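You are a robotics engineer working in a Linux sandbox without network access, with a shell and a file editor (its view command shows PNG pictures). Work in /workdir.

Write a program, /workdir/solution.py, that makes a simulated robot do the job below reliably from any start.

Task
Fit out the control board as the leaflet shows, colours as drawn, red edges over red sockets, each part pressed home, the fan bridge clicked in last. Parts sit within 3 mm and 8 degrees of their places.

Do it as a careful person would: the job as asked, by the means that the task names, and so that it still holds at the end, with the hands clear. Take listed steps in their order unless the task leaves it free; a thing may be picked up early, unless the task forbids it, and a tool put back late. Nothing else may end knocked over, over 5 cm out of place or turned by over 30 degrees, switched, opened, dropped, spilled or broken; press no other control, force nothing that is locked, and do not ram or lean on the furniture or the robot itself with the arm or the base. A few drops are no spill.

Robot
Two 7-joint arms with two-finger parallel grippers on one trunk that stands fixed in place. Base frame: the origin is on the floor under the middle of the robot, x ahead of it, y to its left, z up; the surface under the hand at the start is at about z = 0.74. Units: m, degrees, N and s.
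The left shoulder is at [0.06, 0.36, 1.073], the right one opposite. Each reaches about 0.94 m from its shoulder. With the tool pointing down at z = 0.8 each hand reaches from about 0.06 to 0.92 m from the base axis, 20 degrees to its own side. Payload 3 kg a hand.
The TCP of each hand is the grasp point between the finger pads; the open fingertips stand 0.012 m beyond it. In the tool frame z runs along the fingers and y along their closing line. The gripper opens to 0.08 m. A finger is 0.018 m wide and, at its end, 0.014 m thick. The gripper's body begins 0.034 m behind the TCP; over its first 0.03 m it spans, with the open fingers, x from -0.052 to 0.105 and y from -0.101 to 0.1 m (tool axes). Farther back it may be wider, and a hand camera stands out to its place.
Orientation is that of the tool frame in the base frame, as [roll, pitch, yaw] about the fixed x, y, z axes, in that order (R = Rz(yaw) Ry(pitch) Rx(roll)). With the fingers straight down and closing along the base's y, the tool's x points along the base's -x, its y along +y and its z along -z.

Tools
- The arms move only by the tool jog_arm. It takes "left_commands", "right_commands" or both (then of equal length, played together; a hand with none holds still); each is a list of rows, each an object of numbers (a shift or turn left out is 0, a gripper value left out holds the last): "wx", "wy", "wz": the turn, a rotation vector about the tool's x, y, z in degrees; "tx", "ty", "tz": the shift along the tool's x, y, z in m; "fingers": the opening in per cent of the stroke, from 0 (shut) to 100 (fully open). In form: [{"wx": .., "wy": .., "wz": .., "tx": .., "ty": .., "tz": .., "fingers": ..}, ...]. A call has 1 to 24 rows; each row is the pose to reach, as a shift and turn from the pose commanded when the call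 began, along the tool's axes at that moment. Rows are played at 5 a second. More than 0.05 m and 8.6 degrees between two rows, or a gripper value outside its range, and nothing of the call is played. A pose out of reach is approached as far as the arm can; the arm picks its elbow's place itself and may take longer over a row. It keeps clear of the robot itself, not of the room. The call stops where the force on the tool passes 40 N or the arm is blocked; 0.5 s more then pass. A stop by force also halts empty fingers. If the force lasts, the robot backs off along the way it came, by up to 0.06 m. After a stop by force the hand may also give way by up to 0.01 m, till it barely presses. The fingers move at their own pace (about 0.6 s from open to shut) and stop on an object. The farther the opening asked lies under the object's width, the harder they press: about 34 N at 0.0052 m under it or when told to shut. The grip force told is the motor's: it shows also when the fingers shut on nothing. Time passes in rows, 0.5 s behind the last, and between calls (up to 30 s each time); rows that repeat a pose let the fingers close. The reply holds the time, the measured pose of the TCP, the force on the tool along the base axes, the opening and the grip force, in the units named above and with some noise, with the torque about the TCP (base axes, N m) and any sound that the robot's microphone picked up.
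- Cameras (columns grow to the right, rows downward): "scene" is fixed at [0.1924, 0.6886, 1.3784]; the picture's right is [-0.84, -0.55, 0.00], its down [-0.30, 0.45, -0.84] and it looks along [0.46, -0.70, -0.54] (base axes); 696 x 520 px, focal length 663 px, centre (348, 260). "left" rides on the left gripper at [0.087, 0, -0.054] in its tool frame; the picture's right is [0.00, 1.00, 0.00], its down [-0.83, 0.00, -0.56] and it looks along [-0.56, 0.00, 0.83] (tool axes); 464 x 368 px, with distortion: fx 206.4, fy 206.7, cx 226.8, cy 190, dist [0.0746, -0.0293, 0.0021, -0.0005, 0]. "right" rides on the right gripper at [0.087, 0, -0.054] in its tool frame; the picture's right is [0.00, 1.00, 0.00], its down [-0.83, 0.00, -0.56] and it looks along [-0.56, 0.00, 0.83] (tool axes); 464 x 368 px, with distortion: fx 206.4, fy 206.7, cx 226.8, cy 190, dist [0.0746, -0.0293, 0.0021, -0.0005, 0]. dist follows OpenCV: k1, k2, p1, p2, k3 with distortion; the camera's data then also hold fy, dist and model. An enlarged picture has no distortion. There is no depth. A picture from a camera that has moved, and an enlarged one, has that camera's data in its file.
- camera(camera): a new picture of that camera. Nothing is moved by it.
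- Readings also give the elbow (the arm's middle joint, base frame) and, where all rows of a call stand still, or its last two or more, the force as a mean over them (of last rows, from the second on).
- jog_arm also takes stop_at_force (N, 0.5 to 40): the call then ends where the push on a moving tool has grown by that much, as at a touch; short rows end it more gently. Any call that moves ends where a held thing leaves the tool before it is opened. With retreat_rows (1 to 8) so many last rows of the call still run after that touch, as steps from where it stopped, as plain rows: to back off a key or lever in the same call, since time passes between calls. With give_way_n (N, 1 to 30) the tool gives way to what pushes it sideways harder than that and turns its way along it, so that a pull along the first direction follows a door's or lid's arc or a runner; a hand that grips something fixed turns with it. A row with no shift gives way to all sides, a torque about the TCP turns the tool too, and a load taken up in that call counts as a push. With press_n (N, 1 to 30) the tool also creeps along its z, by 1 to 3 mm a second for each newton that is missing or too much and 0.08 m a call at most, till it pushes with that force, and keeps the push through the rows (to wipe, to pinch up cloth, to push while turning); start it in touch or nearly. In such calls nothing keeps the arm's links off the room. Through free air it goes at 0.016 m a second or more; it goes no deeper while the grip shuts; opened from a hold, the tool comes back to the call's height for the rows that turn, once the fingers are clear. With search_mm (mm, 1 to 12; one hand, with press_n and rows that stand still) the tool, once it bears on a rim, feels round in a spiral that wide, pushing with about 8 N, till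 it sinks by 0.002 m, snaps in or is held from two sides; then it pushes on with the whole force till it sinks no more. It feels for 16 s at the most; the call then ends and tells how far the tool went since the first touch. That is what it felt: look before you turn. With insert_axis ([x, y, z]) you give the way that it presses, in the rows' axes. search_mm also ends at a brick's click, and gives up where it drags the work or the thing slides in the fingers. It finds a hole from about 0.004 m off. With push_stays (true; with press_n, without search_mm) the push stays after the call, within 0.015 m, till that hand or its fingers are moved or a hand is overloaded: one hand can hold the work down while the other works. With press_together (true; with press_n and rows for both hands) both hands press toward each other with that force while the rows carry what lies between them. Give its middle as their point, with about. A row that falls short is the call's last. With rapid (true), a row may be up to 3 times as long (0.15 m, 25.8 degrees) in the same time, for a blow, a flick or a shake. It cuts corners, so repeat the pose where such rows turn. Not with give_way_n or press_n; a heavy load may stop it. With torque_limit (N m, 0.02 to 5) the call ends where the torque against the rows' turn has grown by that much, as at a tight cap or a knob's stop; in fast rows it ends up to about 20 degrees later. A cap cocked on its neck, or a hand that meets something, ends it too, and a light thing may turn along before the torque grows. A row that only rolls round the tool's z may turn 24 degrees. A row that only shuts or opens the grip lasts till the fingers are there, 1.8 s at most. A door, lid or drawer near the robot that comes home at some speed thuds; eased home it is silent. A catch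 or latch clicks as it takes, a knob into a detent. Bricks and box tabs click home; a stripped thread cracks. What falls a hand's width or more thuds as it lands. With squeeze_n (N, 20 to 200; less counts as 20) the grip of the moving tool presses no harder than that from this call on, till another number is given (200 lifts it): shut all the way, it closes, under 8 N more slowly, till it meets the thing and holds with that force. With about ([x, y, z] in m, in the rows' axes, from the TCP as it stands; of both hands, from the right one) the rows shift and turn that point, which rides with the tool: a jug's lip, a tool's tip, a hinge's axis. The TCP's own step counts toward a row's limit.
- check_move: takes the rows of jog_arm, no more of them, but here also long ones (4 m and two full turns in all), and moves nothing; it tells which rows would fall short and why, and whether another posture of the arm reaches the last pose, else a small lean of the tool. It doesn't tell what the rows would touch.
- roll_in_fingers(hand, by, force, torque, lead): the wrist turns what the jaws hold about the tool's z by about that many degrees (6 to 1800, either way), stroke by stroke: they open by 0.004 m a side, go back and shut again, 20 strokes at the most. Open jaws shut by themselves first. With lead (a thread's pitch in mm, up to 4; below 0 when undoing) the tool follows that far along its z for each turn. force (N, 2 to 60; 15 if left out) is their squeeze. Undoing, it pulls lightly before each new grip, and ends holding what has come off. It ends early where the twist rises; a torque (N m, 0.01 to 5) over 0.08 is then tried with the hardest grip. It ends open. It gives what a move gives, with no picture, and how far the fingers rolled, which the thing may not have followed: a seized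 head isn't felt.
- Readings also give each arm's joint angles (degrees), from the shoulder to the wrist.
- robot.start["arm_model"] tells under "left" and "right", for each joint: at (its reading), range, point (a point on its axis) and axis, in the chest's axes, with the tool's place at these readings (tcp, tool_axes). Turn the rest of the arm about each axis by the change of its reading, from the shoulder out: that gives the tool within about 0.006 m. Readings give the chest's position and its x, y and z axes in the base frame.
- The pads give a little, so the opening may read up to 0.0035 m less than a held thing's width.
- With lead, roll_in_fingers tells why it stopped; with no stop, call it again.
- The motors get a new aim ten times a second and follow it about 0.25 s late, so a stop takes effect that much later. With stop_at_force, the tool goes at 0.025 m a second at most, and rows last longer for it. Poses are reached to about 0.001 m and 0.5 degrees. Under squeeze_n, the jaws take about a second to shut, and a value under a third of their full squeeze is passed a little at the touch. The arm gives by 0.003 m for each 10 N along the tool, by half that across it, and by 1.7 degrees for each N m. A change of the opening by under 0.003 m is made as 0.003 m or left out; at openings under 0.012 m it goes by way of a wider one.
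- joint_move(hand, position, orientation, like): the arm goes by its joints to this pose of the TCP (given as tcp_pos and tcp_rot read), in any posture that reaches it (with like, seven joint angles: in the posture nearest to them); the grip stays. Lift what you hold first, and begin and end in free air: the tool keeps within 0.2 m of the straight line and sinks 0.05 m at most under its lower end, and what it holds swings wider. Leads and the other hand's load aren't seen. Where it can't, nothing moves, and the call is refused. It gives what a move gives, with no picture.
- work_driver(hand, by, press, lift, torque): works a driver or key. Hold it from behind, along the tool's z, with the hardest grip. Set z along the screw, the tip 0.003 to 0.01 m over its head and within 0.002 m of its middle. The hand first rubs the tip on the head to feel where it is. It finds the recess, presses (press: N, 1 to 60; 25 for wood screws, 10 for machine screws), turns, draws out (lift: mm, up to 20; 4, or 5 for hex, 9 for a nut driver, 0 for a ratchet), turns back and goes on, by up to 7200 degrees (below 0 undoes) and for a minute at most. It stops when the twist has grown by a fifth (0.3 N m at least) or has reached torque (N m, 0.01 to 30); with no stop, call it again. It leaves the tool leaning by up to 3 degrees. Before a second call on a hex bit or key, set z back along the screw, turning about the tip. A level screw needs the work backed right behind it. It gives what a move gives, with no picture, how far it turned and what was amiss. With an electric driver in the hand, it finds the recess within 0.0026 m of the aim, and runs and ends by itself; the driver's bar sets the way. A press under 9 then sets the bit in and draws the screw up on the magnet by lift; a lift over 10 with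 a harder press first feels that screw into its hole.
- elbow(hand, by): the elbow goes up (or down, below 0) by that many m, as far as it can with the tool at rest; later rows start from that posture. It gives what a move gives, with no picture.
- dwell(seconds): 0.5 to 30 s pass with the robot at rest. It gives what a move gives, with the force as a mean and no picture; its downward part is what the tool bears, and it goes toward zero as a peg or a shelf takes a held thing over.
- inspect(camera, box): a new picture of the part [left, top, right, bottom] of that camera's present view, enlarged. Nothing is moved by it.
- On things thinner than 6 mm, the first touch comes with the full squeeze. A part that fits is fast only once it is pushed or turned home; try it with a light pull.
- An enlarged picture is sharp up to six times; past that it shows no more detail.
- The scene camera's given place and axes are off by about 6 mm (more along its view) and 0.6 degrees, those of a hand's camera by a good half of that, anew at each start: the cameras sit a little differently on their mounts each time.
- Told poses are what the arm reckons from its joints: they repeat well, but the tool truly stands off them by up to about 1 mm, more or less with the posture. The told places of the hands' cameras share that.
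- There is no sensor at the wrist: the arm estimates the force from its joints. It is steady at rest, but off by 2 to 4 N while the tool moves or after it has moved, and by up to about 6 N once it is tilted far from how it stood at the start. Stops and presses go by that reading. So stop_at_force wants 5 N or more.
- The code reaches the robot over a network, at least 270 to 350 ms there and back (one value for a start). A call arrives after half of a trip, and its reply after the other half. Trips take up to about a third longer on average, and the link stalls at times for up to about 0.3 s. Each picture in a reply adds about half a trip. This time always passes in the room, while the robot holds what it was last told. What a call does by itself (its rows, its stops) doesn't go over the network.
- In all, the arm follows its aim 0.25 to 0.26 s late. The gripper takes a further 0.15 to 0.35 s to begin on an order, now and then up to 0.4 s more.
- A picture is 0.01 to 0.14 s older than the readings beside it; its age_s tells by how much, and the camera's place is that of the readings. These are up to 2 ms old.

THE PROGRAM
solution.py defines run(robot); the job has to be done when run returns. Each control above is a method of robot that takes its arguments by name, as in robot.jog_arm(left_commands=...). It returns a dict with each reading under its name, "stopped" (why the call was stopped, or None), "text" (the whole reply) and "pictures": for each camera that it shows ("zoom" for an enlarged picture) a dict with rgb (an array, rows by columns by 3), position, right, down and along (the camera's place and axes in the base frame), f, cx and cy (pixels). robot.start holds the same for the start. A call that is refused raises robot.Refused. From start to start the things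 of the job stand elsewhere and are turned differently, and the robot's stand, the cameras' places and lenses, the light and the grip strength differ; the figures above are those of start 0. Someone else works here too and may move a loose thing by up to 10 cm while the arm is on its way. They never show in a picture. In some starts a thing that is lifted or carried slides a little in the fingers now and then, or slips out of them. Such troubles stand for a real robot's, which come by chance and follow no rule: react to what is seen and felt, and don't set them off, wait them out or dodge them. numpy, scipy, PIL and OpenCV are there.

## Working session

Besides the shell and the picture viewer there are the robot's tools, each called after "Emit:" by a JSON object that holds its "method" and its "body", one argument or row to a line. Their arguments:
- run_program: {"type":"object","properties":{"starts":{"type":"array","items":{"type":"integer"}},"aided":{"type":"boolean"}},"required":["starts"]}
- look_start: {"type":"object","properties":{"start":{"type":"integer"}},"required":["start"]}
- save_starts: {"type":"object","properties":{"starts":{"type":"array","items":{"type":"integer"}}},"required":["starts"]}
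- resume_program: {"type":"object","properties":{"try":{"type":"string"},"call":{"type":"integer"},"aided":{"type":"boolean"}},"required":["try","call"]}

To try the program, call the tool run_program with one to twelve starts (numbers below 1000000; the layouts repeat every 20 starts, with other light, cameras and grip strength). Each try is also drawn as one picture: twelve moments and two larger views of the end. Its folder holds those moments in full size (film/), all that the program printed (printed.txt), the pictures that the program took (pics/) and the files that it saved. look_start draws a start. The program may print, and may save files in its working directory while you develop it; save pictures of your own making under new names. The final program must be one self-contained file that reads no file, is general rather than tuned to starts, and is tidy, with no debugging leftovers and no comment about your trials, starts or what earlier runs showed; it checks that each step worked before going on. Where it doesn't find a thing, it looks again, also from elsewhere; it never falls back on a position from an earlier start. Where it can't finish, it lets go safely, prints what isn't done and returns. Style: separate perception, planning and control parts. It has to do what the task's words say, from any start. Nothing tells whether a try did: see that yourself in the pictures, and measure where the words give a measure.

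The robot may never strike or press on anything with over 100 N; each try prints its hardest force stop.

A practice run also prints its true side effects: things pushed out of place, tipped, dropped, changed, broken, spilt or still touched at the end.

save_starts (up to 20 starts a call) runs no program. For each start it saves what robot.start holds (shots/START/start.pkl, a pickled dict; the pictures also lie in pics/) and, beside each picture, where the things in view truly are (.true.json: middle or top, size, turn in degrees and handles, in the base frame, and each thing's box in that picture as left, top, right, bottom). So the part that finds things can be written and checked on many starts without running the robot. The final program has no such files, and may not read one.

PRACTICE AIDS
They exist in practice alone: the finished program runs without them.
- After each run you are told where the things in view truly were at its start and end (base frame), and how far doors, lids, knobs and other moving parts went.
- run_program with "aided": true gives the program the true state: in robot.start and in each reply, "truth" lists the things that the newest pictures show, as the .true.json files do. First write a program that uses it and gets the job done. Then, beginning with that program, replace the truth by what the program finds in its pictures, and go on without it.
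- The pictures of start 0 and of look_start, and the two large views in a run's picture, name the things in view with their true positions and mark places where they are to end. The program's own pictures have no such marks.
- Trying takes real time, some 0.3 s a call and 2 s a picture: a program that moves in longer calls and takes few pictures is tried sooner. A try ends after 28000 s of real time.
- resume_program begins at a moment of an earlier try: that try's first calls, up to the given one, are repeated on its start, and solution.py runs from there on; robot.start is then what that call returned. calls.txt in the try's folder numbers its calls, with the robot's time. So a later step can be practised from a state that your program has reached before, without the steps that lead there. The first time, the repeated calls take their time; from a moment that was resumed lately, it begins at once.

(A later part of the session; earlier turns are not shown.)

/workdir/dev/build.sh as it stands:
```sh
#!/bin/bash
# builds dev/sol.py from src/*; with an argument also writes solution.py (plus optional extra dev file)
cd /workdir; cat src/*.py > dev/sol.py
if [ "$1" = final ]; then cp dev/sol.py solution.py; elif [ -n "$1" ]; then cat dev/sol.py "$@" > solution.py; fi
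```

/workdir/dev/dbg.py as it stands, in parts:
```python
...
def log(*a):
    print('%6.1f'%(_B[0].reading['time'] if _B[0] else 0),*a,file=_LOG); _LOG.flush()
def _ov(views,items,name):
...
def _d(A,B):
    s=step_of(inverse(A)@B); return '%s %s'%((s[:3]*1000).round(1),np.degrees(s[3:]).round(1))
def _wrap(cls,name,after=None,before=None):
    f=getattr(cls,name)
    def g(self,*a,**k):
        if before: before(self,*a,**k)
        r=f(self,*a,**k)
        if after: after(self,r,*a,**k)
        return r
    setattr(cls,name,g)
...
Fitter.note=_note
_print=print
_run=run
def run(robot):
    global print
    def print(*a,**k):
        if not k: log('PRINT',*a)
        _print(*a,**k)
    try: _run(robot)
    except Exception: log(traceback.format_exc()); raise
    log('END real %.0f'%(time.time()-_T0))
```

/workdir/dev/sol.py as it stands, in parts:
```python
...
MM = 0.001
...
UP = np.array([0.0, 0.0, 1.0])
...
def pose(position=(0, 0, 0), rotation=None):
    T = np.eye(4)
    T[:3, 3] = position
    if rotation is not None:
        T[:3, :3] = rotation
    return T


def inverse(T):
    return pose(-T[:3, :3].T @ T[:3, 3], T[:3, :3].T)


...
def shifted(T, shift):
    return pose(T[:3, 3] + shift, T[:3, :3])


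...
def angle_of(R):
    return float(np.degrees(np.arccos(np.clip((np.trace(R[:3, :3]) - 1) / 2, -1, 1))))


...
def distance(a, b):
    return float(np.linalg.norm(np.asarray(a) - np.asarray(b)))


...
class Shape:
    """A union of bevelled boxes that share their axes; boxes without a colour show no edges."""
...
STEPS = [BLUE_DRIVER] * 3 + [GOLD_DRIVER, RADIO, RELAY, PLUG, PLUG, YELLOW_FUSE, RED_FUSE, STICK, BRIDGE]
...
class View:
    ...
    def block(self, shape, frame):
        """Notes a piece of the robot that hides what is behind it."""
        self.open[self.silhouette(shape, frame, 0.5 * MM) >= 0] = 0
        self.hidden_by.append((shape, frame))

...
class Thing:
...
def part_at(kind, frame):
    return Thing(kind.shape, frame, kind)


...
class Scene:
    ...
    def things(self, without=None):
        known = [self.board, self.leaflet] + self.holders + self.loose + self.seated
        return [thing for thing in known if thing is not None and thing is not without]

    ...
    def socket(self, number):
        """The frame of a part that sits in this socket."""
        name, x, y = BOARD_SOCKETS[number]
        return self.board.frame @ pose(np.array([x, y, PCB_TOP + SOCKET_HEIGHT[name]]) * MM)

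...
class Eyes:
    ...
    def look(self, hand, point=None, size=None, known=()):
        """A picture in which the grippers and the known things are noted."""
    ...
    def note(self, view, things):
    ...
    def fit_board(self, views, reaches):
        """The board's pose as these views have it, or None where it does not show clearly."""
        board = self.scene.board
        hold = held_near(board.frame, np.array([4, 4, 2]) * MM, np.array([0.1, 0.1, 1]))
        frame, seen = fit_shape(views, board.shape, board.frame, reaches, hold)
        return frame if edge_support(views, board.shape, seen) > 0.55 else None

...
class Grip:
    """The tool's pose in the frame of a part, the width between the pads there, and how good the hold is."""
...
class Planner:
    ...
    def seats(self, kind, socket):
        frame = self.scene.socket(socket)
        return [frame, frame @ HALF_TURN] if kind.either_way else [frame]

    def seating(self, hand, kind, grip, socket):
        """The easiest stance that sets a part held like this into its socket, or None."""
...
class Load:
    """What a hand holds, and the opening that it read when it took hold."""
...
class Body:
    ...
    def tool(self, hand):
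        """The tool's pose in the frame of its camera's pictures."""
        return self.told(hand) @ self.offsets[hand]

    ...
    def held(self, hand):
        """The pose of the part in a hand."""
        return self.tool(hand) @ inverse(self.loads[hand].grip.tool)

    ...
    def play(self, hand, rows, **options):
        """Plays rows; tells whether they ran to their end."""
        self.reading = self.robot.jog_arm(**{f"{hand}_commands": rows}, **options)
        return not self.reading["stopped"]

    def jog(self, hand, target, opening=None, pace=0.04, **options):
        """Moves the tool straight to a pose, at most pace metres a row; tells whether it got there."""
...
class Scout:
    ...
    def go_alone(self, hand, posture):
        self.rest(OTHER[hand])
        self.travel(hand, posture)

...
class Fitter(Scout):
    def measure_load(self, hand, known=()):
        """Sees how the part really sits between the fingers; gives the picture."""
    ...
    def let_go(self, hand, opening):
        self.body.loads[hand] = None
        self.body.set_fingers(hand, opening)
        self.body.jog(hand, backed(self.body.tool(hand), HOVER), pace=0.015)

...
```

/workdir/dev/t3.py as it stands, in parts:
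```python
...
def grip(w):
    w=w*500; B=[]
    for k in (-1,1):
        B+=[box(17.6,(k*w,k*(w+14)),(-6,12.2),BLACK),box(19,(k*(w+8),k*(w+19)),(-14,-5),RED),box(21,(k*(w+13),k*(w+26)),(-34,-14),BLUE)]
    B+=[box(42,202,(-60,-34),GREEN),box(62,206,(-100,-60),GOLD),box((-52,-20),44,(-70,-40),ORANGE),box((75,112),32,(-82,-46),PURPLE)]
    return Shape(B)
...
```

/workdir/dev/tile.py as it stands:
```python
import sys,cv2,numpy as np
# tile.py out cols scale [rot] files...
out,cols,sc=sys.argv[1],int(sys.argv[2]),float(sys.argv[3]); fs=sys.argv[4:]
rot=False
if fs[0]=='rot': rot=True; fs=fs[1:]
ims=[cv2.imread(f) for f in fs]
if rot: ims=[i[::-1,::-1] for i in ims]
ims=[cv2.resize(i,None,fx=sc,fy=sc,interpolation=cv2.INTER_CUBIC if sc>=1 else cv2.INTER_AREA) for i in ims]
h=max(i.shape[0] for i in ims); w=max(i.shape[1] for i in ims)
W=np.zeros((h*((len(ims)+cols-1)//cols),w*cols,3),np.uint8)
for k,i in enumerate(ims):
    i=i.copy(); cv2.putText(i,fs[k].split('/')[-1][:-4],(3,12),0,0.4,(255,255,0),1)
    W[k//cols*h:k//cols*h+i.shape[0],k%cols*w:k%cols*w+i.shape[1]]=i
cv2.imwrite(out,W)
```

```bash
cd /workdir && python - <<'E'
p='dev/dbg.py'; s=open(p).read()
s=s.replace("_print=print\n",'''_K={k.name:k for k in STEPS}
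def _st(t): return None if t is None else (t.shape.boxes if t.kind is None else None,t.frame,t.kind and t.kind.name)
def _ut(d): return None if d is None else (Thing(Shape(d[0]),d[1]) if d[2] is None else part_at(_K[d[2]],d[1]))
def _save(self,*a,**k):
    b,sc=self.body,self.scene
    d=dict(start=dict(b.robot.start),corr=self.eyes.corrections,bal=self.eyes.balances,off=b.offsets,
      loads={h:l and (l.kind.name,l.grip.tool,l.grip.width,l.reading) for h,l in b.loads.items()},
      board=_st(sc.board),leaflet=_st(sc.leaflet),holders=[_st(t) for t in sc.holders],loose=[_st(t) for t in sc.loose],seated=[_st(t) for t in sc.seated],sockets=_SOCK[0])
    f='st_%06.1f.pkl'%b.reading['time']; pickle.dump(d,open(f,'wb'))
_SOCK=[None]
_wrap(Scout,'read_board',lambda self,r: _SOCK.__setitem__(0,r))
_wrap(Fitter,'advance',None,_save)
class _Proxy:
    def __init__(self,robot,start): self._r=robot; self.start=start
    def __getattr__(self,n):
        f=getattr(self._r,n)
        if n!='joint_move': return f
        def g(**k):
            try: return f(**k)
            except self._r.Refused as e: log('   REFUSED',str(e)[:300]); raise
        return g
def restore(robot,f):
    d=pickle.load(open('/workdir/runs/'+f,'rb')); self=Fitter(_Proxy(robot,d['start'])); b,sc=self.body,self.scene
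    b.reading=robot.dwell(seconds=0.5); self.eyes.corrections,self.eyes.balances,b.offsets=d['corr'],d['bal'],d['off']
    b.loads={h:l and Load(_K[l[0]],Grip(l[1],l[2]),l[3]) for h,l in d['loads'].items()}
    sc.board,sc.leaflet=_ut(d['board']),_ut(d['leaflet']); sc.holders,sc.loose,sc.seated=([_ut(t) for t in d[k]] for k in ('holders','loose','seated'))
    _SOCK[0]=d['sockets']; return self,d['sockets']
_print=print
''').replace("try: _run(robot)","try: _run(_Proxy(robot,robot.start))")
open(p,'w').write(s)
E
cat > dev/x1.py <<'E'
def _exp(self, stance, socket):
    body, hand = self.body, stance.hand
    load = body.loads[hand]
    kind, depth = load.kind, -load.kind.shape.low[2]
    self.go_alone(hand, stance.hover)
    body.jog(hand, shifted(stance.tool, (depth + 0.014) * UP), pace=0.02)
    self.measure_load(hand, self.scene.things())
    view = self.eyes.look(hand, None, None, self.scene.seated)
    view.block(kind.shape, body.held(hand))
    board = self.eyes.fit_board([view], (8, 5, 4, 3, 2, 2))
    seat = min((board @ inverse(self.scene.board.frame) @ seat for seat in self.planner.seats(kind, socket)),
               key=lambda seat: angle_of(inverse(seat) @ body.held(hand)))
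    def st(w): log(w,_d(seat,body.held(hand)),body.reading[hand+'_contact_force'],body.reading[hand+'_ft_torque'])
    def align(dx,dy):
        T=seat@pose([dx*MM,dy*MM,depth+1.5*MM])@load.grip.tool
        for i in range(4):
            body.jog(hand,T,pace=0.005); st('   al')
            if distance(body.tool(hand)[:2,3],T[:2,3])<0.15*MM: break
        return T
    for dx,dy in ((0,0),(0.7,0),(1.4,0),(2.1,0),(-0.7,0),(-1.4,0),(-2.1,0),(0,0.7),(0,1.4),(0,2.1),(0,-0.7),(0,-1.4),(0,-2.1),(0,0)):
        T=align(dx,dy)
        body.jog(hand,shifted(body.tool(hand),-4.5*MM*UP),pace=0.002); st('probe %.1f %.1f'%(dx,dy))
        if (dx,dy)==(0,0):
            v=self.eyes.look(hand,seat[:3,3],0.04); _ov([v],[(kind.shape,body.held(hand),(255,0,255)),(self.scene.board.shape,board,(255,255,0))],'probe')
        body.jog(hand,shifted(body.tool(hand),4.5*MM*UP),pace=0.005)
    body.jog(hand,shifted(body.tool(hand),6*MM*UP),pace=0.005)
    self.measure_load(hand, self.scene.things())
    T=align(0,0)
    for i in range(9):
        body.jog(hand,shifted(body.tool(hand),-(3 if i==0 else 1.3)*MM*UP),pace=0.002); st('push %d'%i)
        if body.held(hand)[2,3]-seat[2,3]<0.6*MM: break
    self.let_go(hand, load.grip.opening - 2 * MM)
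    self.scene.seated.append(part_at(kind, self.scene.socket(socket)))
    self.note("after", seat, hand, kind)
    if len(self.scene.seated)==2: raise SystemError
Fitter.seat=_exp
_run0=_run
def _run(robot):
    try: _run0(robot)
    except SystemError: pass
E
dev/build.sh dev/dbg.py dev/x1.py
```

```text
(no output)
```

Emit:
{"method": "run_program", "body": {
  "starts": [0,4]
}}

```text
start 0: the program ran to its end; ended at 368 s after 191 calls; force stops 0; side effects: cb driver0 is still touched; cb driver1 is still touched; picture: runs/012_start0/film.png
truly, at the start (base frame, m): stepper driver middle [0.81, 0.308, 0.749], turned 140.0 degrees; terminal plug middle [0.711, 0.244, 0.751], turned 55.0 degrees; relay middle [0.71, 0.125, 0.762], turned -131.0 degrees; stepper driver middle [0.508, 0.162, 0.749], turned -142.0 degrees; terminal plug middle [0.538, -0.042, 0.747], turned -77.0 degrees; stepper driver middle [0.587, 0.025, 0.749], turned -85.0 degrees; blade fuse middle [0.57, -0.216, 0.756], turned -86.0 degrees; stepper driver middle [0.738, -0.17, 0.752], turned -94.0 degrees; firmware stick middle [0.578, -0.319, 0.766], turned -86.0 degrees; radio module middle [0.674, -0.393, 0.75], turned -67.0 degrees; blade fuse middle [0.63, -0.263, 0.756], turned -86.0 degrees; fan bridge middle [0.808, -0.375, 0.763], turned -89.0 degrees; parts holder middle [0.665, 0.168, 0.746], turned -88.0 degrees; parts holder middle [0.602, -0.265, 0.748], turned -86.0 degrees; leaflet middle [0.889, -0.022, 0.873], turned -95.0 degrees
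truly, at the end (base frame, m): stepper driver middle [0.81, 0.308, 0.749], turned 140.0 degrees; terminal plug middle [0.711, 0.244, 0.751], turned 55.0 degrees; relay middle [0.71, 0.125, 0.762], turned -131.0 degrees; stepper driver middle [0.361, 0.4, 1.024], turned 0.0 degrees; terminal plug middle [0.538, -0.042, 0.747], turned -77.0 degrees; stepper driver middle [0.361, -0.4, 1.023], turned -126.0 degrees; blade fuse middle [0.57, -0.216, 0.756], turned -86.0 degrees; stepper driver middle [0.738, -0.17, 0.752], turned -94.0 degrees; firmware stick middle [0.578, -0.319, 0.766], turned -86.0 degrees; blade fuse middle [0.63, -0.263, 0.756], turned -86.0 degrees; fan bridge middle [0.808, -0.375, 0.763], turned -89.0 degrees; parts holder middle [0.602, -0.265, 0.748], turned -86.0 degrees
trouble: the blue stepper driver is no longer where it was
trouble: no blue stepper driver was within reach
trouble: the right hand got no hold of the blue stepper driver
trouble: the right hand got no hold of the blue stepper driver
trouble: the right hand got no hold of the blue stepper driver

start 4: the program ran to its end; ended at 673 s after 449 calls; force stops 0; side effects: none; picture: runs/012_start4/film.png
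truly, at the start (base frame, m): stepper driver middle [0.369, 0.056, 0.749], turned -60.0 degrees; terminal plug middle [0.373, -0.151, 0.747], turned -54.0 degrees; relay middle [0.29, -0.156, 0.748], turned -21.0 degrees; stepper driver middle [0.317, 0.094, 0.749], turned 5.0 degrees; terminal plug middle [0.465, 0.081, 0.747], turned -140.0 degrees; stepper driver middle [0.344, 0.286, 0.749], turned 100.0 degrees; blade fuse middle [0.333, -0.25, 0.756], turned -80.0 degrees; stepper driver middle [0.274, -0.075, 0.749], turned -155.0 degrees; firmware stick middle [0.35, -0.352, 0.766], turned -80.0 degrees; radio module middle [0.376, -0.067, 0.75], turned 114.0 degrees; blade fuse middle [0.397, -0.291, 0.756], turned -80.0 degrees; fan bridge middle [0.496, -0.304, 0.763], turned -94.0 degrees; parts holder middle [0.465, 0.185, 0.746], turned -90.0 degrees; parts holder middle [0.369, -0.296, 0.748], turned -80.0 degrees; leaflet middle [0.714, -0.104, 0.873], turned -90.0 degrees
truly, at the end (base frame, m): stepper driver middle [0.369, 0.056, 0.749], turned -60.0 degrees; terminal plug middle [0.373, -0.151, 0.747], turned -54.0 degrees; relay middle [0.29, -0.156, 0.748], turned -21.0 degrees; stepper driver middle [0.525, -0.006, 0.771], turned -90.0 degrees; terminal plug middle [0.465, 0.081, 0.747], turned -140.0 degrees; stepper driver middle [0.532, -0.034, 0.776], turned -90.0 degrees; blade fuse middle [0.333, -0.25, 0.756], turned -80.0 degrees; stepper driver middle [0.349, 0.156, 0.749], turned 0.0 degrees; firmware stick middle [0.35, -0.352, 0.766], turned -80.0 degrees; radio module middle [0.376, -0.067, 0.75], turned 114.0 degrees; blade fuse middle [0.397, -0.291, 0.756], turned -80.0 degrees; fan bridge middle [0.496, -0.304, 0.763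], turned -94.0 degrees; leaflet middle [0.714, -0.104, 0.873], turned -90.0 degrees; parts holder middle [0.465, 0.185, 0.746], turned -90.0 degrees; parts holder middle [0.369, -0.296, 0.748], turned -80.0 degrees
```

```bash
cd /workdir && cut -c1-240 runs/012_start0/log.txt | tail -n +19; echo; cut -c1-200 runs/012_start4/log.txt | tail -n +19 | grep -v "  al "
```

```text
 185.1 surveyed; missing ['blue stepper driver'] holders 2 leaflet [-37. 110.   0.]
 185.1 PICK blue stepper driver left w12.8 lean18 own0 m1.14 at [-0.   0.  18.6] close [0. 1. 0.]
 193.1   confirm blue stepper driver FAIL o015_conf s0.10 c0.29 [0. 0. 0.] [ 0. -0.  0.]
 194.8 PRINT trouble: the blue stepper driver is no longer where it was
 194.8 PICK blue stepper driver right w24.5 lean8 own98 m-1.05 at [10.9  0.2  4.8] close [-0.14 -0.08 -0.99]
 204.1   confirm blue stepper driver OK o016_conf s0.89 c0.89 [-0.7  1.1  0.6] [0.  0.  0.4]
 213.6   closed right 0.0207 34.1 [-1.5, -0.7, 2.8]
 216.4   confirm blue stepper driver FAIL o017_conf s0.22 c0.63 [0. 0. 0.] [ 0. -0.  0.]
 216.4 PUT right
 234.5 SURVEY 1
 267.7   identify o018_id blue stepper driver [ 736. -171.  752.] tilt 59
 286.6   identify o019_id blue stepper driver [509. 161. 749.] tilt 106
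 296.9 surveyed; missing ['blue stepper driver'] holders 2 leaflet [-38. 110.   0.]
 296.9 PRINT trouble: no blue stepper driver was within reach
 296.9 PICK blue stepper driver left w23.0 lean1 own105 m0.16 at [5.3 0.  3.8] close [ 0. -1.  0.]
 305.8   confirm blue stepper driver OK o020_conf s0.95 c0.85 [-0.6  0.7  0.4] [-0.1 -0.3  0. ]
 310.9   closed left 0.0224 33.9 [-0.2, -0.4, 0.4]
 313.8   confirm blue stepper driver OK o021_conf s0.85 c0.77 [0.9 0.  1.4] [-0.   0.4  0.2]
 313.8 PASS left top w12.8 tip6.4 close[1. 0. 0.] m1.00 z0.88
 323.9   confirm blue stepper driver OK o022_conf s0.60 c0.81 [-1.9  1.7 -0.6] [-0.4 -0.3  0.1]
 328.8 PRINT trouble: the right hand got no hold of the blue stepper driver
 328.8 PASS left top w12.8 tip6.4 close[1. 0. 0.] m1.00 z0.88
 339.9   confirm blue stepper driver OK o023_conf s0.61 c0.81 [-2.1  1.4 -0.7] [-0.5 -0.4  0.2]
 344.7 PRINT trouble: the right hand got no hold of the blue stepper driver
 344.7 PASS left top w12.8 tip6.4 close[1. 0. 0.] m1.00 z0.88
 355.4   confirm blue stepper driver OK o024_conf s0.66 c0.80 [-1.3  1.5 -1.5] [-0.3 -0.4  0.3]
 360.2 PRINT trouble: the right hand got no hold of the blue stepper driver
 367.7 END real 196

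 172.3 surveyed; missing [] holders 2 leaflet [ 53. 133.   0.]
 172.3 PICK blue stepper driver right w23.0 lean2 own105 m0.13 at [5.3 0.  3.8] close [ 0. -1.  0.]
 185.6   confirm blue stepper driver OK o015_conf s0.90 c0.87 [-1.2 -0.4 -0.4] [-0.3  0.1  0. ]
 190.6   closed right 0.0224 29.1 [-2.9, 1.3, 0.1]
 193.7   confirm blue stepper driver OK o016_conf s0.76 c0.79 [-0.2  0.   1.3] [0.3 0.  0.3]
 193.7 PASS right top w12.8 tip6.4 close[1. 0. 0.] m1.00 z0.87
 206.9   confirm blue stepper driver OK o017_conf s0.70 c0.85 [ 1.5 -0.3 -1.8] [0.1 0.7 0.2]
 212.0   closed left 0.0112 29.1 [2.3, -3.2, -0.6]
 218.5   confirm blue stepper driver OK o018_conf s0.84 c0.79 [-0.4 -0.5 -0.2] [ 0.  -0.2  0.1]
 225.0   confirm blue stepper driver OK o019_conf s0.83 c0.83 [-0.   0.6  0.4] [ 0.5  0.2 -0.2]
 225.0   board o020_board [ 2.   0.8 -0. ] [0.1 0.  0.2] s0.70
 232.2 probe 0.0 0.0 [ 2.7 -0.3  3.2] [-0.  -0.3 -0.4] [1.1, -0.2, -0.4] [0.08, 0.17, -0.03]
 239.5 probe 0.7 0.0 [-0.2  0.   5.4] [0.1 0.4 0.1] [0.6, 7.7, 6.7] [0.27, 0.2, 0.0]
 246.1 probe 1.4 0.0 [0.9 0.5 7.4] [ 0.2  0.2 -0.1] [-2.9, 15.1, 9.5] [0.53, 0.14, -0.06]
 252.7 probe 2.1 0.0 [2.4 0.8 7.4] [-0.  -0.2 -0.1] [-0.9, 19.4, 13.4] [0.67, 0.17, -0.11]
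 259.3 probe -0.7 0.0 [ 0.  -0.2  5.3] [ 0.1 -0.  -0.1] [2.3, 3.4, 6.4] [0.23, 0.36, 0.02]
 265.8 probe -1.4 0.0 [-0.8  0.4  5.4] [ 0.1 -0.3 -0.1] [1.4, -1.9, 6.0] [0.08, 0.24, -0.04]
 272.4 probe -2.1 0.0 [-1.5  0.1  5.6] [ 0.2 -0.  -0.3] [1.3, -5.1, 5.2] [-0.12, 0.17, 0.07]
 279.4 probe 0.0 0.7 [-0.5  1.2  5.4] [0.4 0.1 0.2] [0.8, 2.3, 3.8] [0.28, 0.13, -0.03]
 285.9 probe 0.0 1.4 [0.1 1.8 5.5] [ 0.1 -0.2 -0.2] [-1.4, 2.5, 6.5] [0.06, 0.26, -0.03]
 292.5 probe 0.0 2.1 [-0.3  2.   5.6] [0.3 0.1 0.1] [-1.1, 0.9, 4.2] [0.08, 0.13, -0.01]
 299.2 probe 0.0 -0.7 [-0.6 -0.7  5. ] [0.2 0.3 0.1] [-3.6, 3.4, 4.4] [0.14, -0.16, -0.12]
 305.7 probe 0.0 -1.4 [ 0.4 -1.5  5.5] [0.2 0.3 0.1] [-0.5, 0.6, 3.1] [0.11, 0.13, 0.0]
 312.2 probe 0.0 -2.1 [ 0.2 -1.7  5.5] [ 0.4 -0.3  0.2] [-1.2, -0.5, 5.7] [0.17, 0.04, -0.03]
 318.9 probe 0.0 0.0 [-0.5  0.9  5.2] [0.2 0.4 0.2] [-1.0, 4.5, 5.5] [0.04, 0.06, -0.01]
 321.7   confirm blue stepper driver OK o023_conf s0.71 c0.84 [-0.1  0.2  0.4] [0.5 0.6 0.3]
 328.2 push 0 [ 2.4 -0.3  5.7] [ 0.2 -0.6  0.1] [1.5, -1.1, -1.0] [0.05, 0.18, -0.11]
 329.2 push 1 [ 2.5 -0.1  4.4] [ 0.2 -0.6  0.1] [0.8, -1.2, -0.2] [0.04, 0.15, -0.1]
 330.3 push 2 [2.4 0.2 2.9] [ 0.2 -0.6  0.1] [0.7, -1.0, -0.5] [0.07, 0.13, -0.07]
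 331.3 push 3 [2.5 0.1 1.3] [ 0.2 -0.6  0.1] [0.5, -0.3, -0.4] [0.02, 0.03, 0.07]
 332.4 push 4 [ 2.4 -0.2  0.3] [ 0.2 -0.6  0.1] [0.2, -0.3, -0.1] [0.02, -0.01, 0.03]
 335.8   confirm blue stepper driver FAIL o024_conf s0.40 c0.63 [0. 0. 0.] [0. 0. 0.]
 335.8 PICK blue stepper driver left w23.0 lean16 own90 m-0.01 at [ 6.5  0.  -2.8] close [ 0. -1.  0.]
 342.2   confirm blue stepper driver OK o025_conf s0.94 c0.85 [-0.7 -1.3  0.2] [ 0.5 -1.3  0.5]
 347.3   closed left 0.0224 29.6 [-0.2, 0.6, -1.7]
 350.1   confirm blue stepper driver OK o026_conf s0.94 c0.85 [0.5 0.5 0.1] [-0.5  1.   0.2]
 350.1 PASS left top w12.8 tip9.4 close[ 0. -1.  0.] m0.88 z0.87
 360.4   confirm blue stepper driver OK o027_conf s0.70 c0.85 [-0.8  1.5 -1.8] [-0.4 -0.4 -0.3]
 365.6   closed right 0.0122 28.8 [-1.0, 2.3, -1.3]
 372.4   confirm blue stepper driver FAIL o028_conf s0.14 c0.82 [0. 0. 0.] [0. 0. 0.]
 372.4 PUT right
 394.5   identify o029_id blue stepper driver [346. 155. 750.] tilt 107
 394.5 PICK blue stepper driver left w23.0 lean17 own90 m0.04 at [ 6.5  0.  -2.8] close [ 0. -1.  0.]
 401.1   confirm blue stepper driver OK o030_conf s0.89 c0.85 [-1.1  0.5  0.1] [ 0.  -0.1  0.3]
 406.1   closed left 0.0224 29.3 [1.4, 0.2, 1.5]
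 408.9   confirm blue stepper driver OK o031_conf s0.95 c0.84 [ 0.4 -0.3  0.5] [ 0.3  0.6 -0.1]
 408.9 PASS left top w12.8 tip9.4 close[ 0. -1.  0.] m0.88 z0.87
 420.0   confirm blue stepper driver OK o032_conf s0.65 c0.84 [ 0.5  0.2 -0.8] [-0.1  0.3 -0.1]
 425.0   closed right 0.0122 29.2 [-3.0, 2.6, 0.6]
 431.8   confirm blue stepper driver FAIL o033_conf s0.19 c0.81 [0. 0. 0.] [ 0. -0. -0.]
 431.8 PUT right
 453.7   identify o034_id blue stepper driver [346. 157. 750.] tilt 107
 453.7 PICK blue stepper driver left w23.0 lean17 own90 m0.04 at [ 6.5  0.  -2.8] close [ 0. -1.  0.]
 460.4   confirm blue stepper driver OK o035_conf s0.92 c0.87 [-1.1  0.5 -0. ] [-0.  -0.2  0.3]
 465.5   closed left 0.0224 28.8 [1.6, -0.6, -0.2]
 468.4   confirm blue stepper driver OK o036_conf s0.95 c0.83 [0.6 0.  0.1] [ 0.8  0.7 -0.1]
 468.4 PASS left top w12.8 tip10.9 close[ 0. -1.  0.] m0.77 z0.87
 479.7   confirm blue stepper driver OK o037_conf s0.68 c0.84 [ 0.1  0.8 -0.6] [-0.2 -0.1 -0.3]
 484.7   closed right 0.0122 29.0 [0.4, 2.0, 0.0]
 491.6   confirm blue stepper driver FAIL o038_conf s0.13 c0.81 [0. 0. 0.] [0. 0. 0.]
 491.6 PUT right
 513.6   identify o039_id None None None
 513.6 PICK blue stepper driver right w23.0 lean13 own120 m-0.18 at [ 8.8  0.  -6.5] close [ 0. -1.  0.]
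 522.6   confirm blue stepper driver OK o040_conf s0.76 c0.80 [-0.7 -0.7  0.5] [ 0.2  0.2 -0.3]
 527.4   closed right 0.0222 29.3 [-2.3, 0.6, -0.9]
 530.3   confirm blue stepper driver OK o041_conf s0.85 c0.83 [ 0.5 -0.3  0.3] [ 0.3 -0.1 -0. ]
 530.3 PASS right top w12.8 tip9.4 close[0. 1. 0.] m0.88 z0.87
 541.1   confirm blue stepper driver OK o042_conf s0.91 c0.95 [ 0.8  1.1 -2.3] [0.1 0.5 0.4]
 546.2   closed left 0.0122 29.0 [1.1, -0.2, -0.9]
 553.1   confirm blue stepper driver OK o043_conf s0.94 c0.90 [0.2 0.  0.1] [0.1 0.9 0.1]
 558.2   confirm blue stepper driver OK o044_conf s0.85 c0.95 [-1.6 -0.  -1.4] [ 0.  -0.1 -0.1]
 558.2   board o045_board [ 1.2  1.7 -0.7] [0.1 0.1 0.4] s0.82
 565.5 probe 0.0 0.0 [-0.3  0.1  6.2] [ 0.3  0.1 -0.1] [-0.2, 6.5, 7.0] [0.06, 0.14, 0.02]
 572.9 probe 0.7 0.0 [ 1.6 -0.2  6.2] [ 0.1 -0.  -0.1] [-1.3, 7.5, 5.9] [0.21, -0.05, 0.0]
 579.5 probe 1.4 0.0 [1.9 0.4 6.3] [-0.1 -0.  -0.1] [-2.8, 3.4, 6.4] [-0.13, -0.02, -0.1]
 586.1 probe 2.1 0.0 [1.9 0.  5.7] [ 0.1 -0.1  0. ] [-1.0, 5.6, 7.1] [0.08, 0.02, -0.07]
 592.7 probe -0.7 0.0 [-0.3  0.9  5.9] [ 0.3 -0.2 -0.4] [-2.2, -5.6, 7.1] [-0.31, 0.05, -0.03]
 599.3 probe -1.4 0.0 [-1.5 -0.   5.7] [-0.1 -0.3 -0.1] [-0.3, -2.7, 7.5] [-0.19, 0.07, -0.15]
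 605.9 probe -2.1 0.0 [-1.7  1.1  6.4] [ 0.  -0.1  0.1] [-1.5, -4.8, 6.6] [-0.26, 0.15, -0.04]
 612.4 probe 0.0 0.7 [0.9 0.5 7.3] [-0.2 -0.2  0.1] [0.1, 1.7, 7.2] [-0.09, 0.28, 0.0]
 619.0 probe 0.0 1.4 [0.3 2.2 7.2] [0.2 0.2 0.1] [-1.4, 2.9, 7.7] [0.09, 0.4, -0.14]
 625.5 probe 0.0 2.1 [0.1 2.1 6.9] [0.2 0.2 0.2] [-2.0, 2.5, 7.1] [0.08, 0.22, -0.03]
 632.4 probe 0.0 -0.7 [-0.3 -0.6  6. ] [0.  0.1 0. ] [-0.9, 5.7, 6.5] [0.22, 0.26, -0.06]
 639.1 probe 0.0 -1.4 [ 0.5 -1.5  5.6] [ 0.2 -0.2 -0.1] [0.6, 6.8, 4.9] [0.16, 0.14, 0.09]
 644.8 probe 0.0 -2.1 [ 0.3 -1.7  5.7] [ 0.  -0.5  0.1] [1.1, -2.3, 6.5] [0.01, 0.3, -0.07]
 651.4 probe 0.0 0.0 [-0.1  0.7  5.9] [-0.1  0.2  0.1] [0.1, 5.4, 8.2] [0.06, 0.27, -0.06]
 654.2   confirm blue stepper driver OK o048_conf s0.85 c0.95 [-0.3 -0.1  0.7] [-0.3  1.2 -0.2]
 660.4 push 0 [-0.4  0.5  6.2] [0.2 0.2 0. ] [1.4, 3.4, 6.3] [0.13, 0.12, -0.09]
 661.5 push 1 [-0.4  0.6  5.9] [0.2 0.2 0. ] [0.0, 4.0, 8.2] [0.14, 0.14, -0.08]
 662.5 push 2 [-0.4  0.6  5.7] [0.2 0.2 0. ] [-0.6, 4.5, 10.0] [0.19, 0.12, -0.09]
 663.5 push 3 [-0.2  0.7  5.7] [ 0.2  0.2 -0.1] [-2.2, 5.8, 14.4] [0.2, 0.14, -0.1]
 664.5 push 4 [-0.1  0.7  5.7] [ 0.3  0.2 -0. ] [-3.0, 6.6, 16.4] [0.2, 0.13, -0.11]
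 665.5 push 5 [-0.1  0.6  5.7] [ 0.3  0.2 -0. ] [-4.0, 7.4, 19.0] [0.18, 0.12, -0.13]
 666.6 push 6 [0.2 0.6 5.5] [ 0.4  0.1 -0. ] [-4.8, 7.7, 20.9] [0.16, 0.13, -0.11]
 667.6 push 7 [0.4 0.2 5.2] [ 0.4  0.1 -0.1] [-6.0, 6.5, 23.0] [0.14, 0.18, -0.19]
 668.6 push 8 [0.7 0.1 5.1] [ 0.4  0.  -0.1] [-6.9, 6.8, 24.9] [0.12, 0.17, -0.19]
 672.7   confirm blue stepper driver FAIL o049_conf s0.09 c0.46 [0. 0. 0.] [0. 0. 0.]
 672.7 END real 319
```

```bash
cd /workdir && cut -c1-120 runs/012_start4/log.txt | sed -n '28,48p;95,108p'; cut -c1-120 runs/012_start4/log.txt | grep -A12 o045; cd runs/012_start4;  python ../../dev/tile.py /workdir/v/a.png 3 0.9 o021_probe.jpg o022_probe.jpg o024_conf.jpg o028_conf.jpg o044_conf.jpg o046_probe.jpg o047_probe.jpg o049_conf.jpg ../012_start0/o017_conf.jpg
```

```text
 225.0   confirm blue stepper driver OK o019_conf s0.83 c0.83 [-0.   0.6  0.4] [ 0.5  0.2 -0.2]
 225.0   board o020_board [ 2.   0.8 -0. ] [0.1 0.  0.2] s0.70
 227.7    al [-1.   0.1  7.3] [0.3 0.2 0.1] [1.2, 0.6, -0.7] [0.12, 0.16, -0.11]
 228.7    al [-1.  -0.1  7.4] [-0.1 -0.2  0.1] [0.7, 1.8, 0.0] [0.2, 0.22, -0.17]
 229.8    al [-0.9  0.   7.4] [-0.1  0.2  0.1] [2.5, 4.3, 0.6] [0.21, 0.2, -0.14]
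 230.8    al [-0.8 -0.1  7.6] [-0.1  0.2 -0.3] [1.8, 6.5, 0.0] [0.23, 0.16, -0.05]
 232.2 probe 0.0 0.0 [ 2.7 -0.3  3.2] [-0.  -0.3 -0.4] [1.1, -0.2, -0.4] [0.08, 0.17, -0.03]
 234.8    al [0.2 0.2 8.5] [-0.1  0.2  0.3] [1.3, -1.0, -1.4] [0.12, 0.17, -0.19]
 236.0    al [-0.4  0.6  7.4] [-0.  -0.2 -0.1] [1.9, 1.4, 0.0] [0.13, 0.03, -0.1]
 237.0    al [-0.2  0.1  7.5] [0.1 0.2 0.1] [2.3, 4.0, 0.1] [0.15, 0.05, -0.12]
 238.1    al [-0.2  0.1  7.5] [0.1 0.2 0.1] [2.3, 4.1, 0.0] [0.14, 0.05, -0.11]
 239.5 probe 0.7 0.0 [-0.2  0.   5.4] [0.1 0.4 0.1] [0.6, 7.7, 6.7] [0.27, 0.2, 0.0]
 241.6    al [-0.2 -0.4  7.2] [0.1 0.1 0.2] [0.1, 8.1, 0.1] [0.31, 0.25, -0.02]
 242.6    al [0.5 0.4 7.5] [-0.6  0.3 -0.1] [-1.7, 11.6, 1.6] [0.37, 0.22, -0.06]
 243.6    al [0.5 0.4 7.4] [ 0.2 -0.2  0.2] [-1.3, 12.8, 0.7] [0.41, 0.17, -0.05]
 244.7    al [0.7 0.4 7.5] [ 0.1  0.4 -0. ] [-0.9, 14.3, 1.7] [0.56, 0.09, -0.02]
 246.1 probe 1.4 0.0 [0.9 0.5 7.4] [ 0.2  0.2 -0.1] [-2.9, 15.1, 9.5] [0.53, 0.14, -0.06]
 248.2    al [1.1 0.2 8.2] [-0.1 -0.  -0.1] [0.6, 16.3, 1.3] [0.64, 0.14, -0.11]
 249.2    al [1.4 0.1 8.3] [-0.   0.2  0.3] [0.1, 17.5, 4.0] [0.69, 0.09, -0.11]
 250.2    al [1.8 0.1 8.3] [0.2 0.1 0.2] [-1.0, 19.7, 5.8] [0.7, 0.12, -0.09]
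 251.2    al [2.1 0.1 8.4] [-0.  -0.1 -0. ] [1.1, 21.0, 6.7] [0.83, 0.07, -0.15]
 314.3    al [-0.1 -1.1  8.3] [-0.3  0.1  0.1] [0.5, -1.4, 0.1] [0.2, 0.04, -0.1]
 315.3    al [0.4 0.8 7.8] [ 0.3 -0.3  0.1] [0.5, -0.8, -0.8] [0.1, 0.09, -0.05]
 316.4    al [-0.6 -0.5  7.7] [-0.3  0.1  0.1] [0.6, -0.8, -0.7] [0.11, 0.07, 0.05]
 317.4    al [0.4 0.1 7.9] [0.2 0.2 0.1] [0.0, -0.3, -0.5] [0.12, 0.12, -0.05]
 318.9 probe 0.0 0.0 [-0.5  0.9  5.2] [0.2 0.4 0.2] [-1.0, 4.5, 5.5] [0.04, 0.06, -0.01]
 321.7   confirm blue stepper driver OK o023_conf s0.71 c0.84 [-0.1  0.2  0.4] [0.5 0.6 0.3]
 323.8    al [-1.1 -0.3  7.3] [-0.  -0.1 -0. ] [1.6, 0.2, -0.3] [0.11, 0.11, 0.0]
 324.9    al [-1.   0.   7.3] [-0.1  0.2 -0. ] [0.3, 3.7, 0.6] [0.2, 0.15, 0.0]
 326.0    al [-0.9  0.   7.2] [-0.1  0.4  0.1] [1.3, 6.1, 1.2] [0.26, 0.14, 0.01]
 327.0    al [2.5 0.2 8.5] [ 0.2 -0.6  0.1] [1.6, -0.3, -1.6] [-0.09, 0.19, -0.14]
 328.2 push 0 [ 2.4 -0.3  5.7] [ 0.2 -0.6  0.1] [1.5, -1.1, -1.0] [0.05, 0.18, -0.11]
 329.2 push 1 [ 2.5 -0.1  4.4] [ 0.2 -0.6  0.1] [0.8, -1.2, -0.2] [0.04, 0.15, -0.1]
 330.3 push 2 [2.4 0.2 2.9] [ 0.2 -0.6  0.1] [0.7, -1.0, -0.5] [0.07, 0.13, -0.07]
 331.3 push 3 [2.5 0.1 1.3] [ 0.2 -0.6  0.1] [0.5, -0.3, -0.4] [0.02, 0.03, 0.07]
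 558.2   board o045_board [ 1.2  1.7 -0.7] [0.1 0.1 0.4] s0.82
 560.9    al [-0.8  0.7  8. ] [ 0.4 -0.2 -0. ] [0.7, 0.6, 0.6] [-0.08, 0.19, 0.1]
 562.0    al [-0.6  0.1  7.3] [-0.2  0.2  0.2] [1.9, 2.9, 0.0] [-0.2, 0.13, 0.07]
 563.0    al [-0.6 -0.2  7.4] [-0.   0.4  0.2] [1.4, 3.6, 0.4] [-0.17, 0.13, 0.05]
 564.1    al [-0.5 -0.3  7.5] [ 0.3  0.1 -0.1] [0.5, 5.9, 1.7] [0.0, 0.09, 0.03]
 565.5 probe 0.0 0.0 [-0.3  0.1  6.2] [ 0.3  0.1 -0.1] [-0.2, 6.5, 7.0] [0.06, 0.14, 0.02]
 568.3    al [-0.4 -0.1  7.8] [-0.3 -0.1  0.1] [-0.5, 6.7, 1.2] [0.21, 0.16, -0.07]
 569.4    al [0.5 0.3 7.6] [ 0.   0.1 -0.2] [-1.7, 5.9, 0.1] [0.33, -0.01, -0.08]
 570.4    al [0.6 0.3 7.7] [ 0.1 -0.   0. ] [0.0, 6.9, 1.8] [0.3, -0.08, -0.11]
 571.5    al [0.6 0.2 7.7] [ 0.1 -0.  -0.1] [0.0, 6.8, 1.8] [0.31, -0.07, -0.11]
 572.9 probe 0.7 0.0 [ 1.6 -0.2  6.2] [ 0.1 -0.  -0.1] [-1.3, 7.5, 5.9] [0.21, -0.05, 0.0]
 575.0    al [ 1.9 -0.5  7.9] [ 0.  -0.1 -0.2] [-1.7, 4.5, -0.3] [0.04, -0.07, -0.09]
 576.0    al [ 2.1 -0.1  7.7] [ 0.  -0.1 -0.2] [-2.0, 5.1, 0.9] [0.03, -0.05, -0.17]
```

View /workdir/v/a.png

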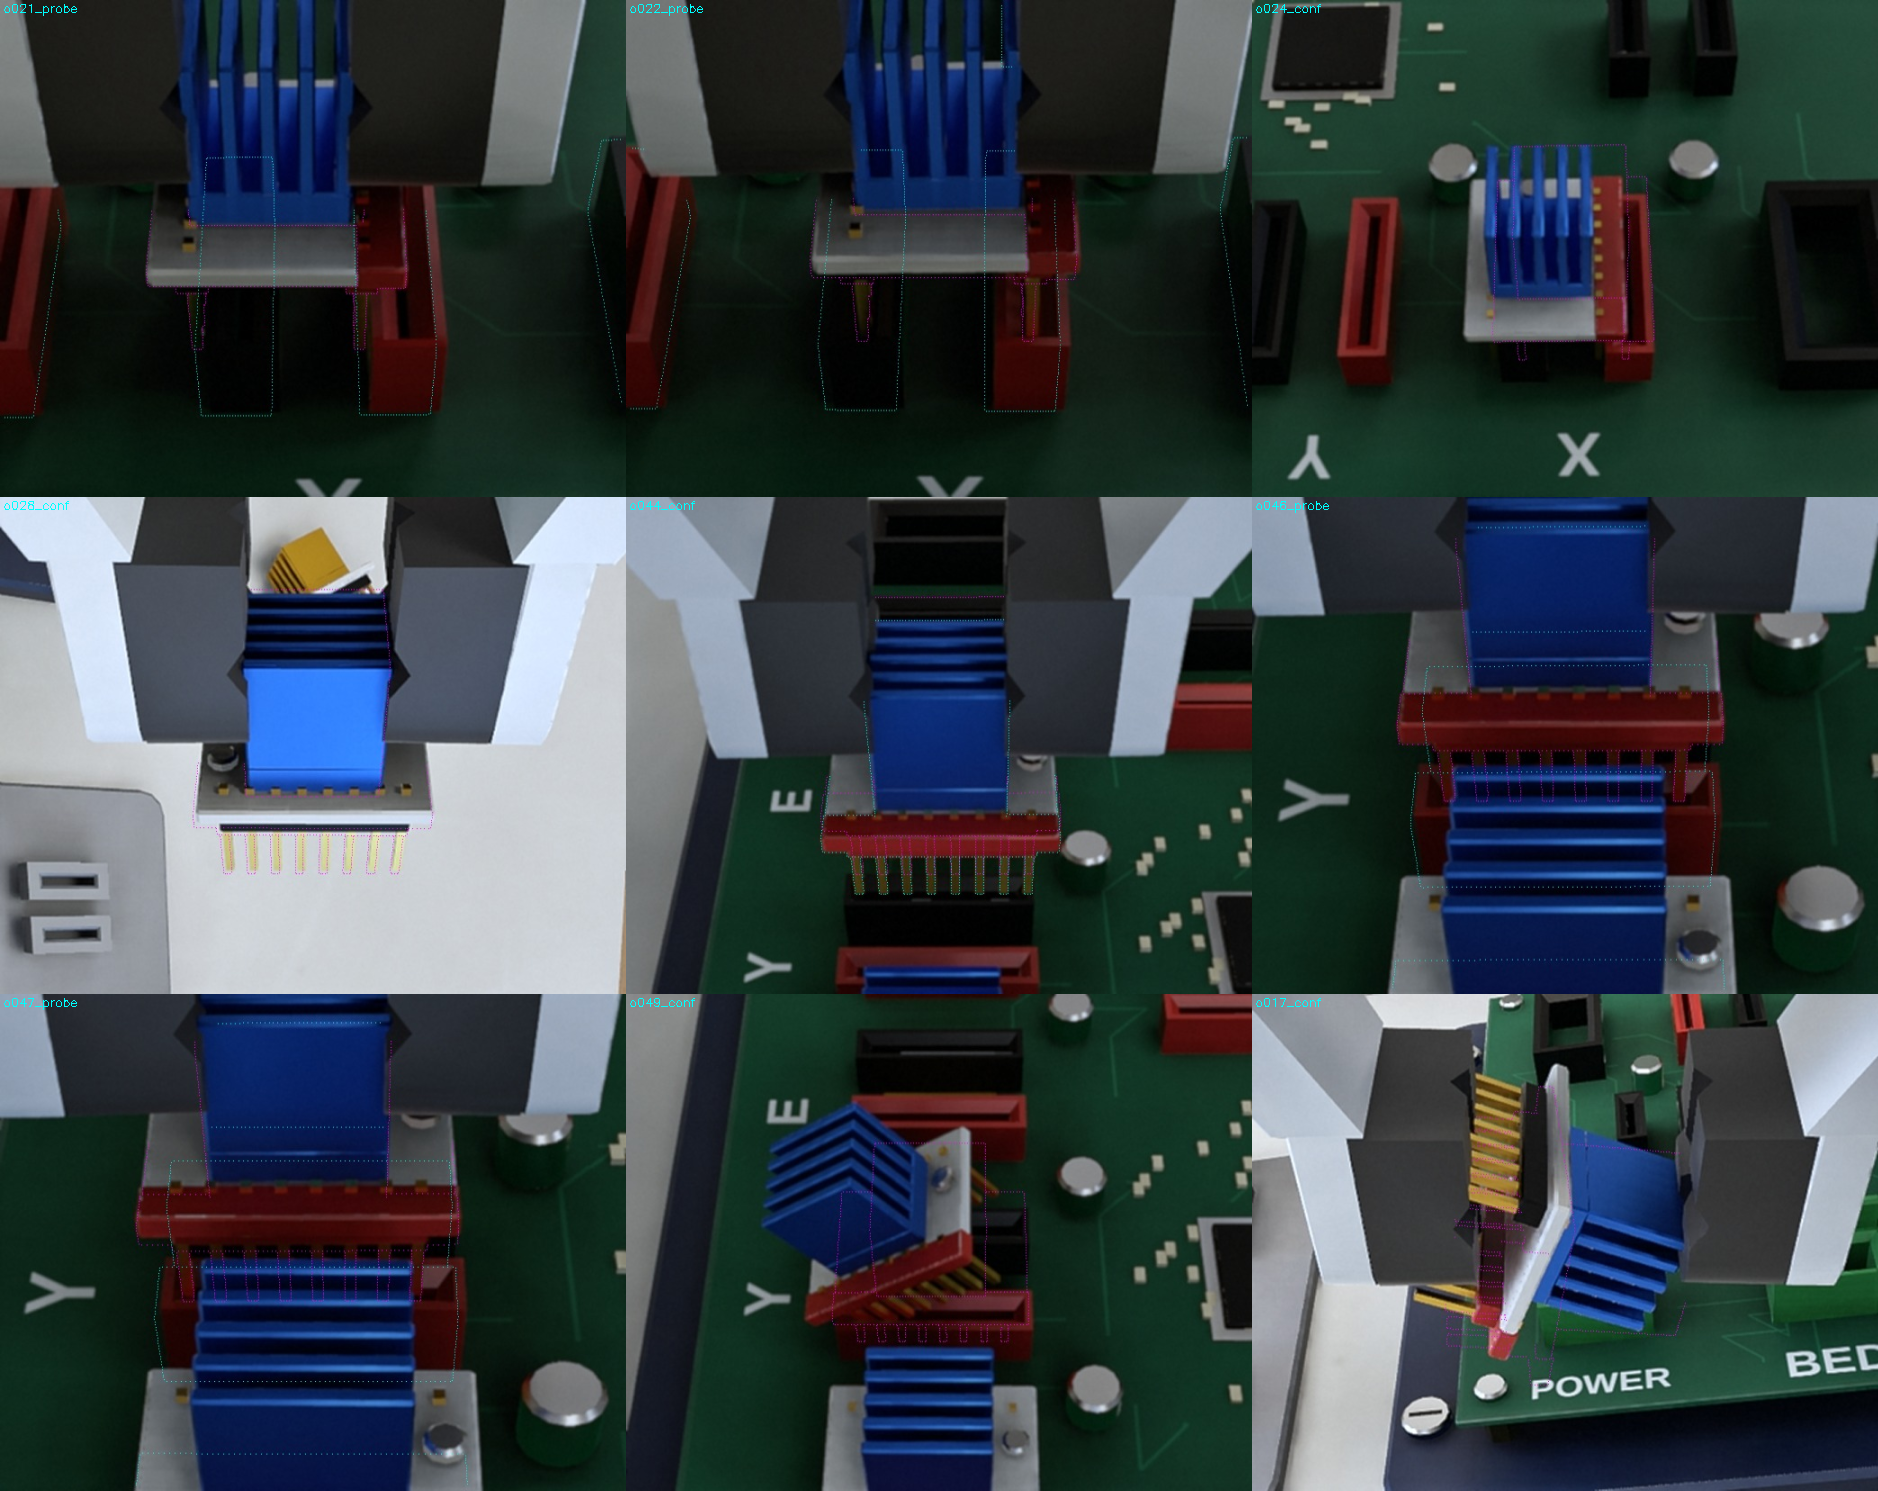

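```bash
cd /workdir && ls runs/012_start4/st_*; grep -n " 218\.[0-9] s\| 55[23]\.[0-9] s" runs/012_start4/calls.txt; python - <<'E'
import json,glob
tr=json.load(open(glob.glob('/workdir/shots/4/pics/*scene.true.json')[0]))
for t in (tr if isinstance(tr,list) else tr['things']): print(t['name'],t.get('size'),t.get('tilt'),t.get('foot_top_z'))
E
cat > dev/x2.py <<'E'
def _run(robot):
    self,sockets=restore(robot,'012_start4/st_0218.9.pkl' if os.path.exists('/workdir/runs/012_start4/st_0218.9.pkl') else '012_start4/st_0218.5.pkl')
    body=self.body; hand='left'; load=body.loads[hand]; kind=load.kind; socket=0
    stance=self.planner.seating(hand,kind,load.grip,socket)
    self.go_alone(hand, stance.hover)
    body.jog(hand, shifted(stance.tool, 0.022 * UP), pace=0.02)
    T0=body.tool(hand)
    def st(w): log('%-12s'%w,_d(T0,body.tool(hand)),body.reading[hand+'_contact_force'],body.reading[hand+'_ft_torque'],np.array(body.reading[hand+'_joint angles']))
    def rows(n,**k): body.play(hand,[{a:b*MM*(i+1)/n for a,b in k.items()} for i in range(n)])
    log(body.reading['text'])
    for i in range(3): rows(1,tz=0); st('zero')
    for i in range(2): body.reading=body.robot.dwell(seconds=2); st('dwell')
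    for i in range(6): rows(1,ty=0.3); st('y+.3')
    for i in range(6): rows(1,ty=-0.3); st('y-.3')
    for i in range(6): rows(1,tx=0.3); st('x+.3')
    for i in range(6): rows(1,tx=-0.3); st('x-.3')
    for i in range(4):
        rows(3,tz=5); st('down5'); rows(3,tz=-5); st('up5')
    for i in range(2):
        rows(10,tz=5); st('down5 slow'); body.reading=body.robot.dwell(seconds=2); st('dwell'); rows(10,tz=-5); st('up5')
    for i in range(8): rows(1,tz=1); st('z+1')
E
dev/build.sh dev/dbg.py dev/x2.py
```

```text
runs/012_start4/st_0172.3.pkl
runs/012_start4/st_0193.7.pkl
runs/012_start4/st_0218.5.pkl
runs/012_start4/st_0335.8.pkl
runs/012_start4/st_0350.1.pkl
runs/012_start4/st_0372.4.pkl
runs/012_start4/st_0394.5.pkl
runs/012_start4/st_0408.9.pkl
runs/012_start4/st_0431.8.pkl
runs/012_start4/st_0453.7.pkl
runs/012_start4/st_0468.4.pkl
runs/012_start4/st_0491.6.pkl
runs/012_start4/st_0513.6.pkl
runs/012_start4/st_0530.3.pkl
runs/012_start4/st_0553.1.pkl
118:118 218.5 s joint_move
119:119 218.8 s inspect
341:341 553.1 s joint_move
342:342 553.4 s inspect
stepper driver [0.019, 0.023, 0.024] 106 [0.736, 0.761]
terminal plug [0.016, 0.014, 0.022] 90 [0.74, 0.754]
relay [0.022, 0.016, 0.032] 90 [0.74, 0.756]
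stepper driver [0.019, 0.023, 0.024] 106 [0.736, 0.761]
terminal plug [0.016, 0.014, 0.022] 90 [0.74, 0.754]
stepper driver [0.019, 0.023, 0.024] 106 [0.736, 0.761]
blade fuse [0.019, 0.005, 0.019] 0 [0.746, 0.765]
stepper driver [0.019, 0.023, 0.024] 106 [0.736, 0.761]
firmware stick [0.017, 0.008, 0.041] 0 [0.746, 0.787]
radio module [0.026, 0.023, 0.02] 0 [0.74, 0.759]
blade fuse [0.019, 0.005, 0.019] 0 [0.746, 0.765]
fan bridge [0.168, 0.042, 0.046] 0 [0.74, 0.786]
parts holder [0.16, 0.11, 0.013] 0 [0.74, 0.753]
parts holder [0.16, 0.11, 0.017] 0 [0.74, 0.757]
leaflet [0.42, 0.193, 0.265] 0 [0.74, 1.005]
```

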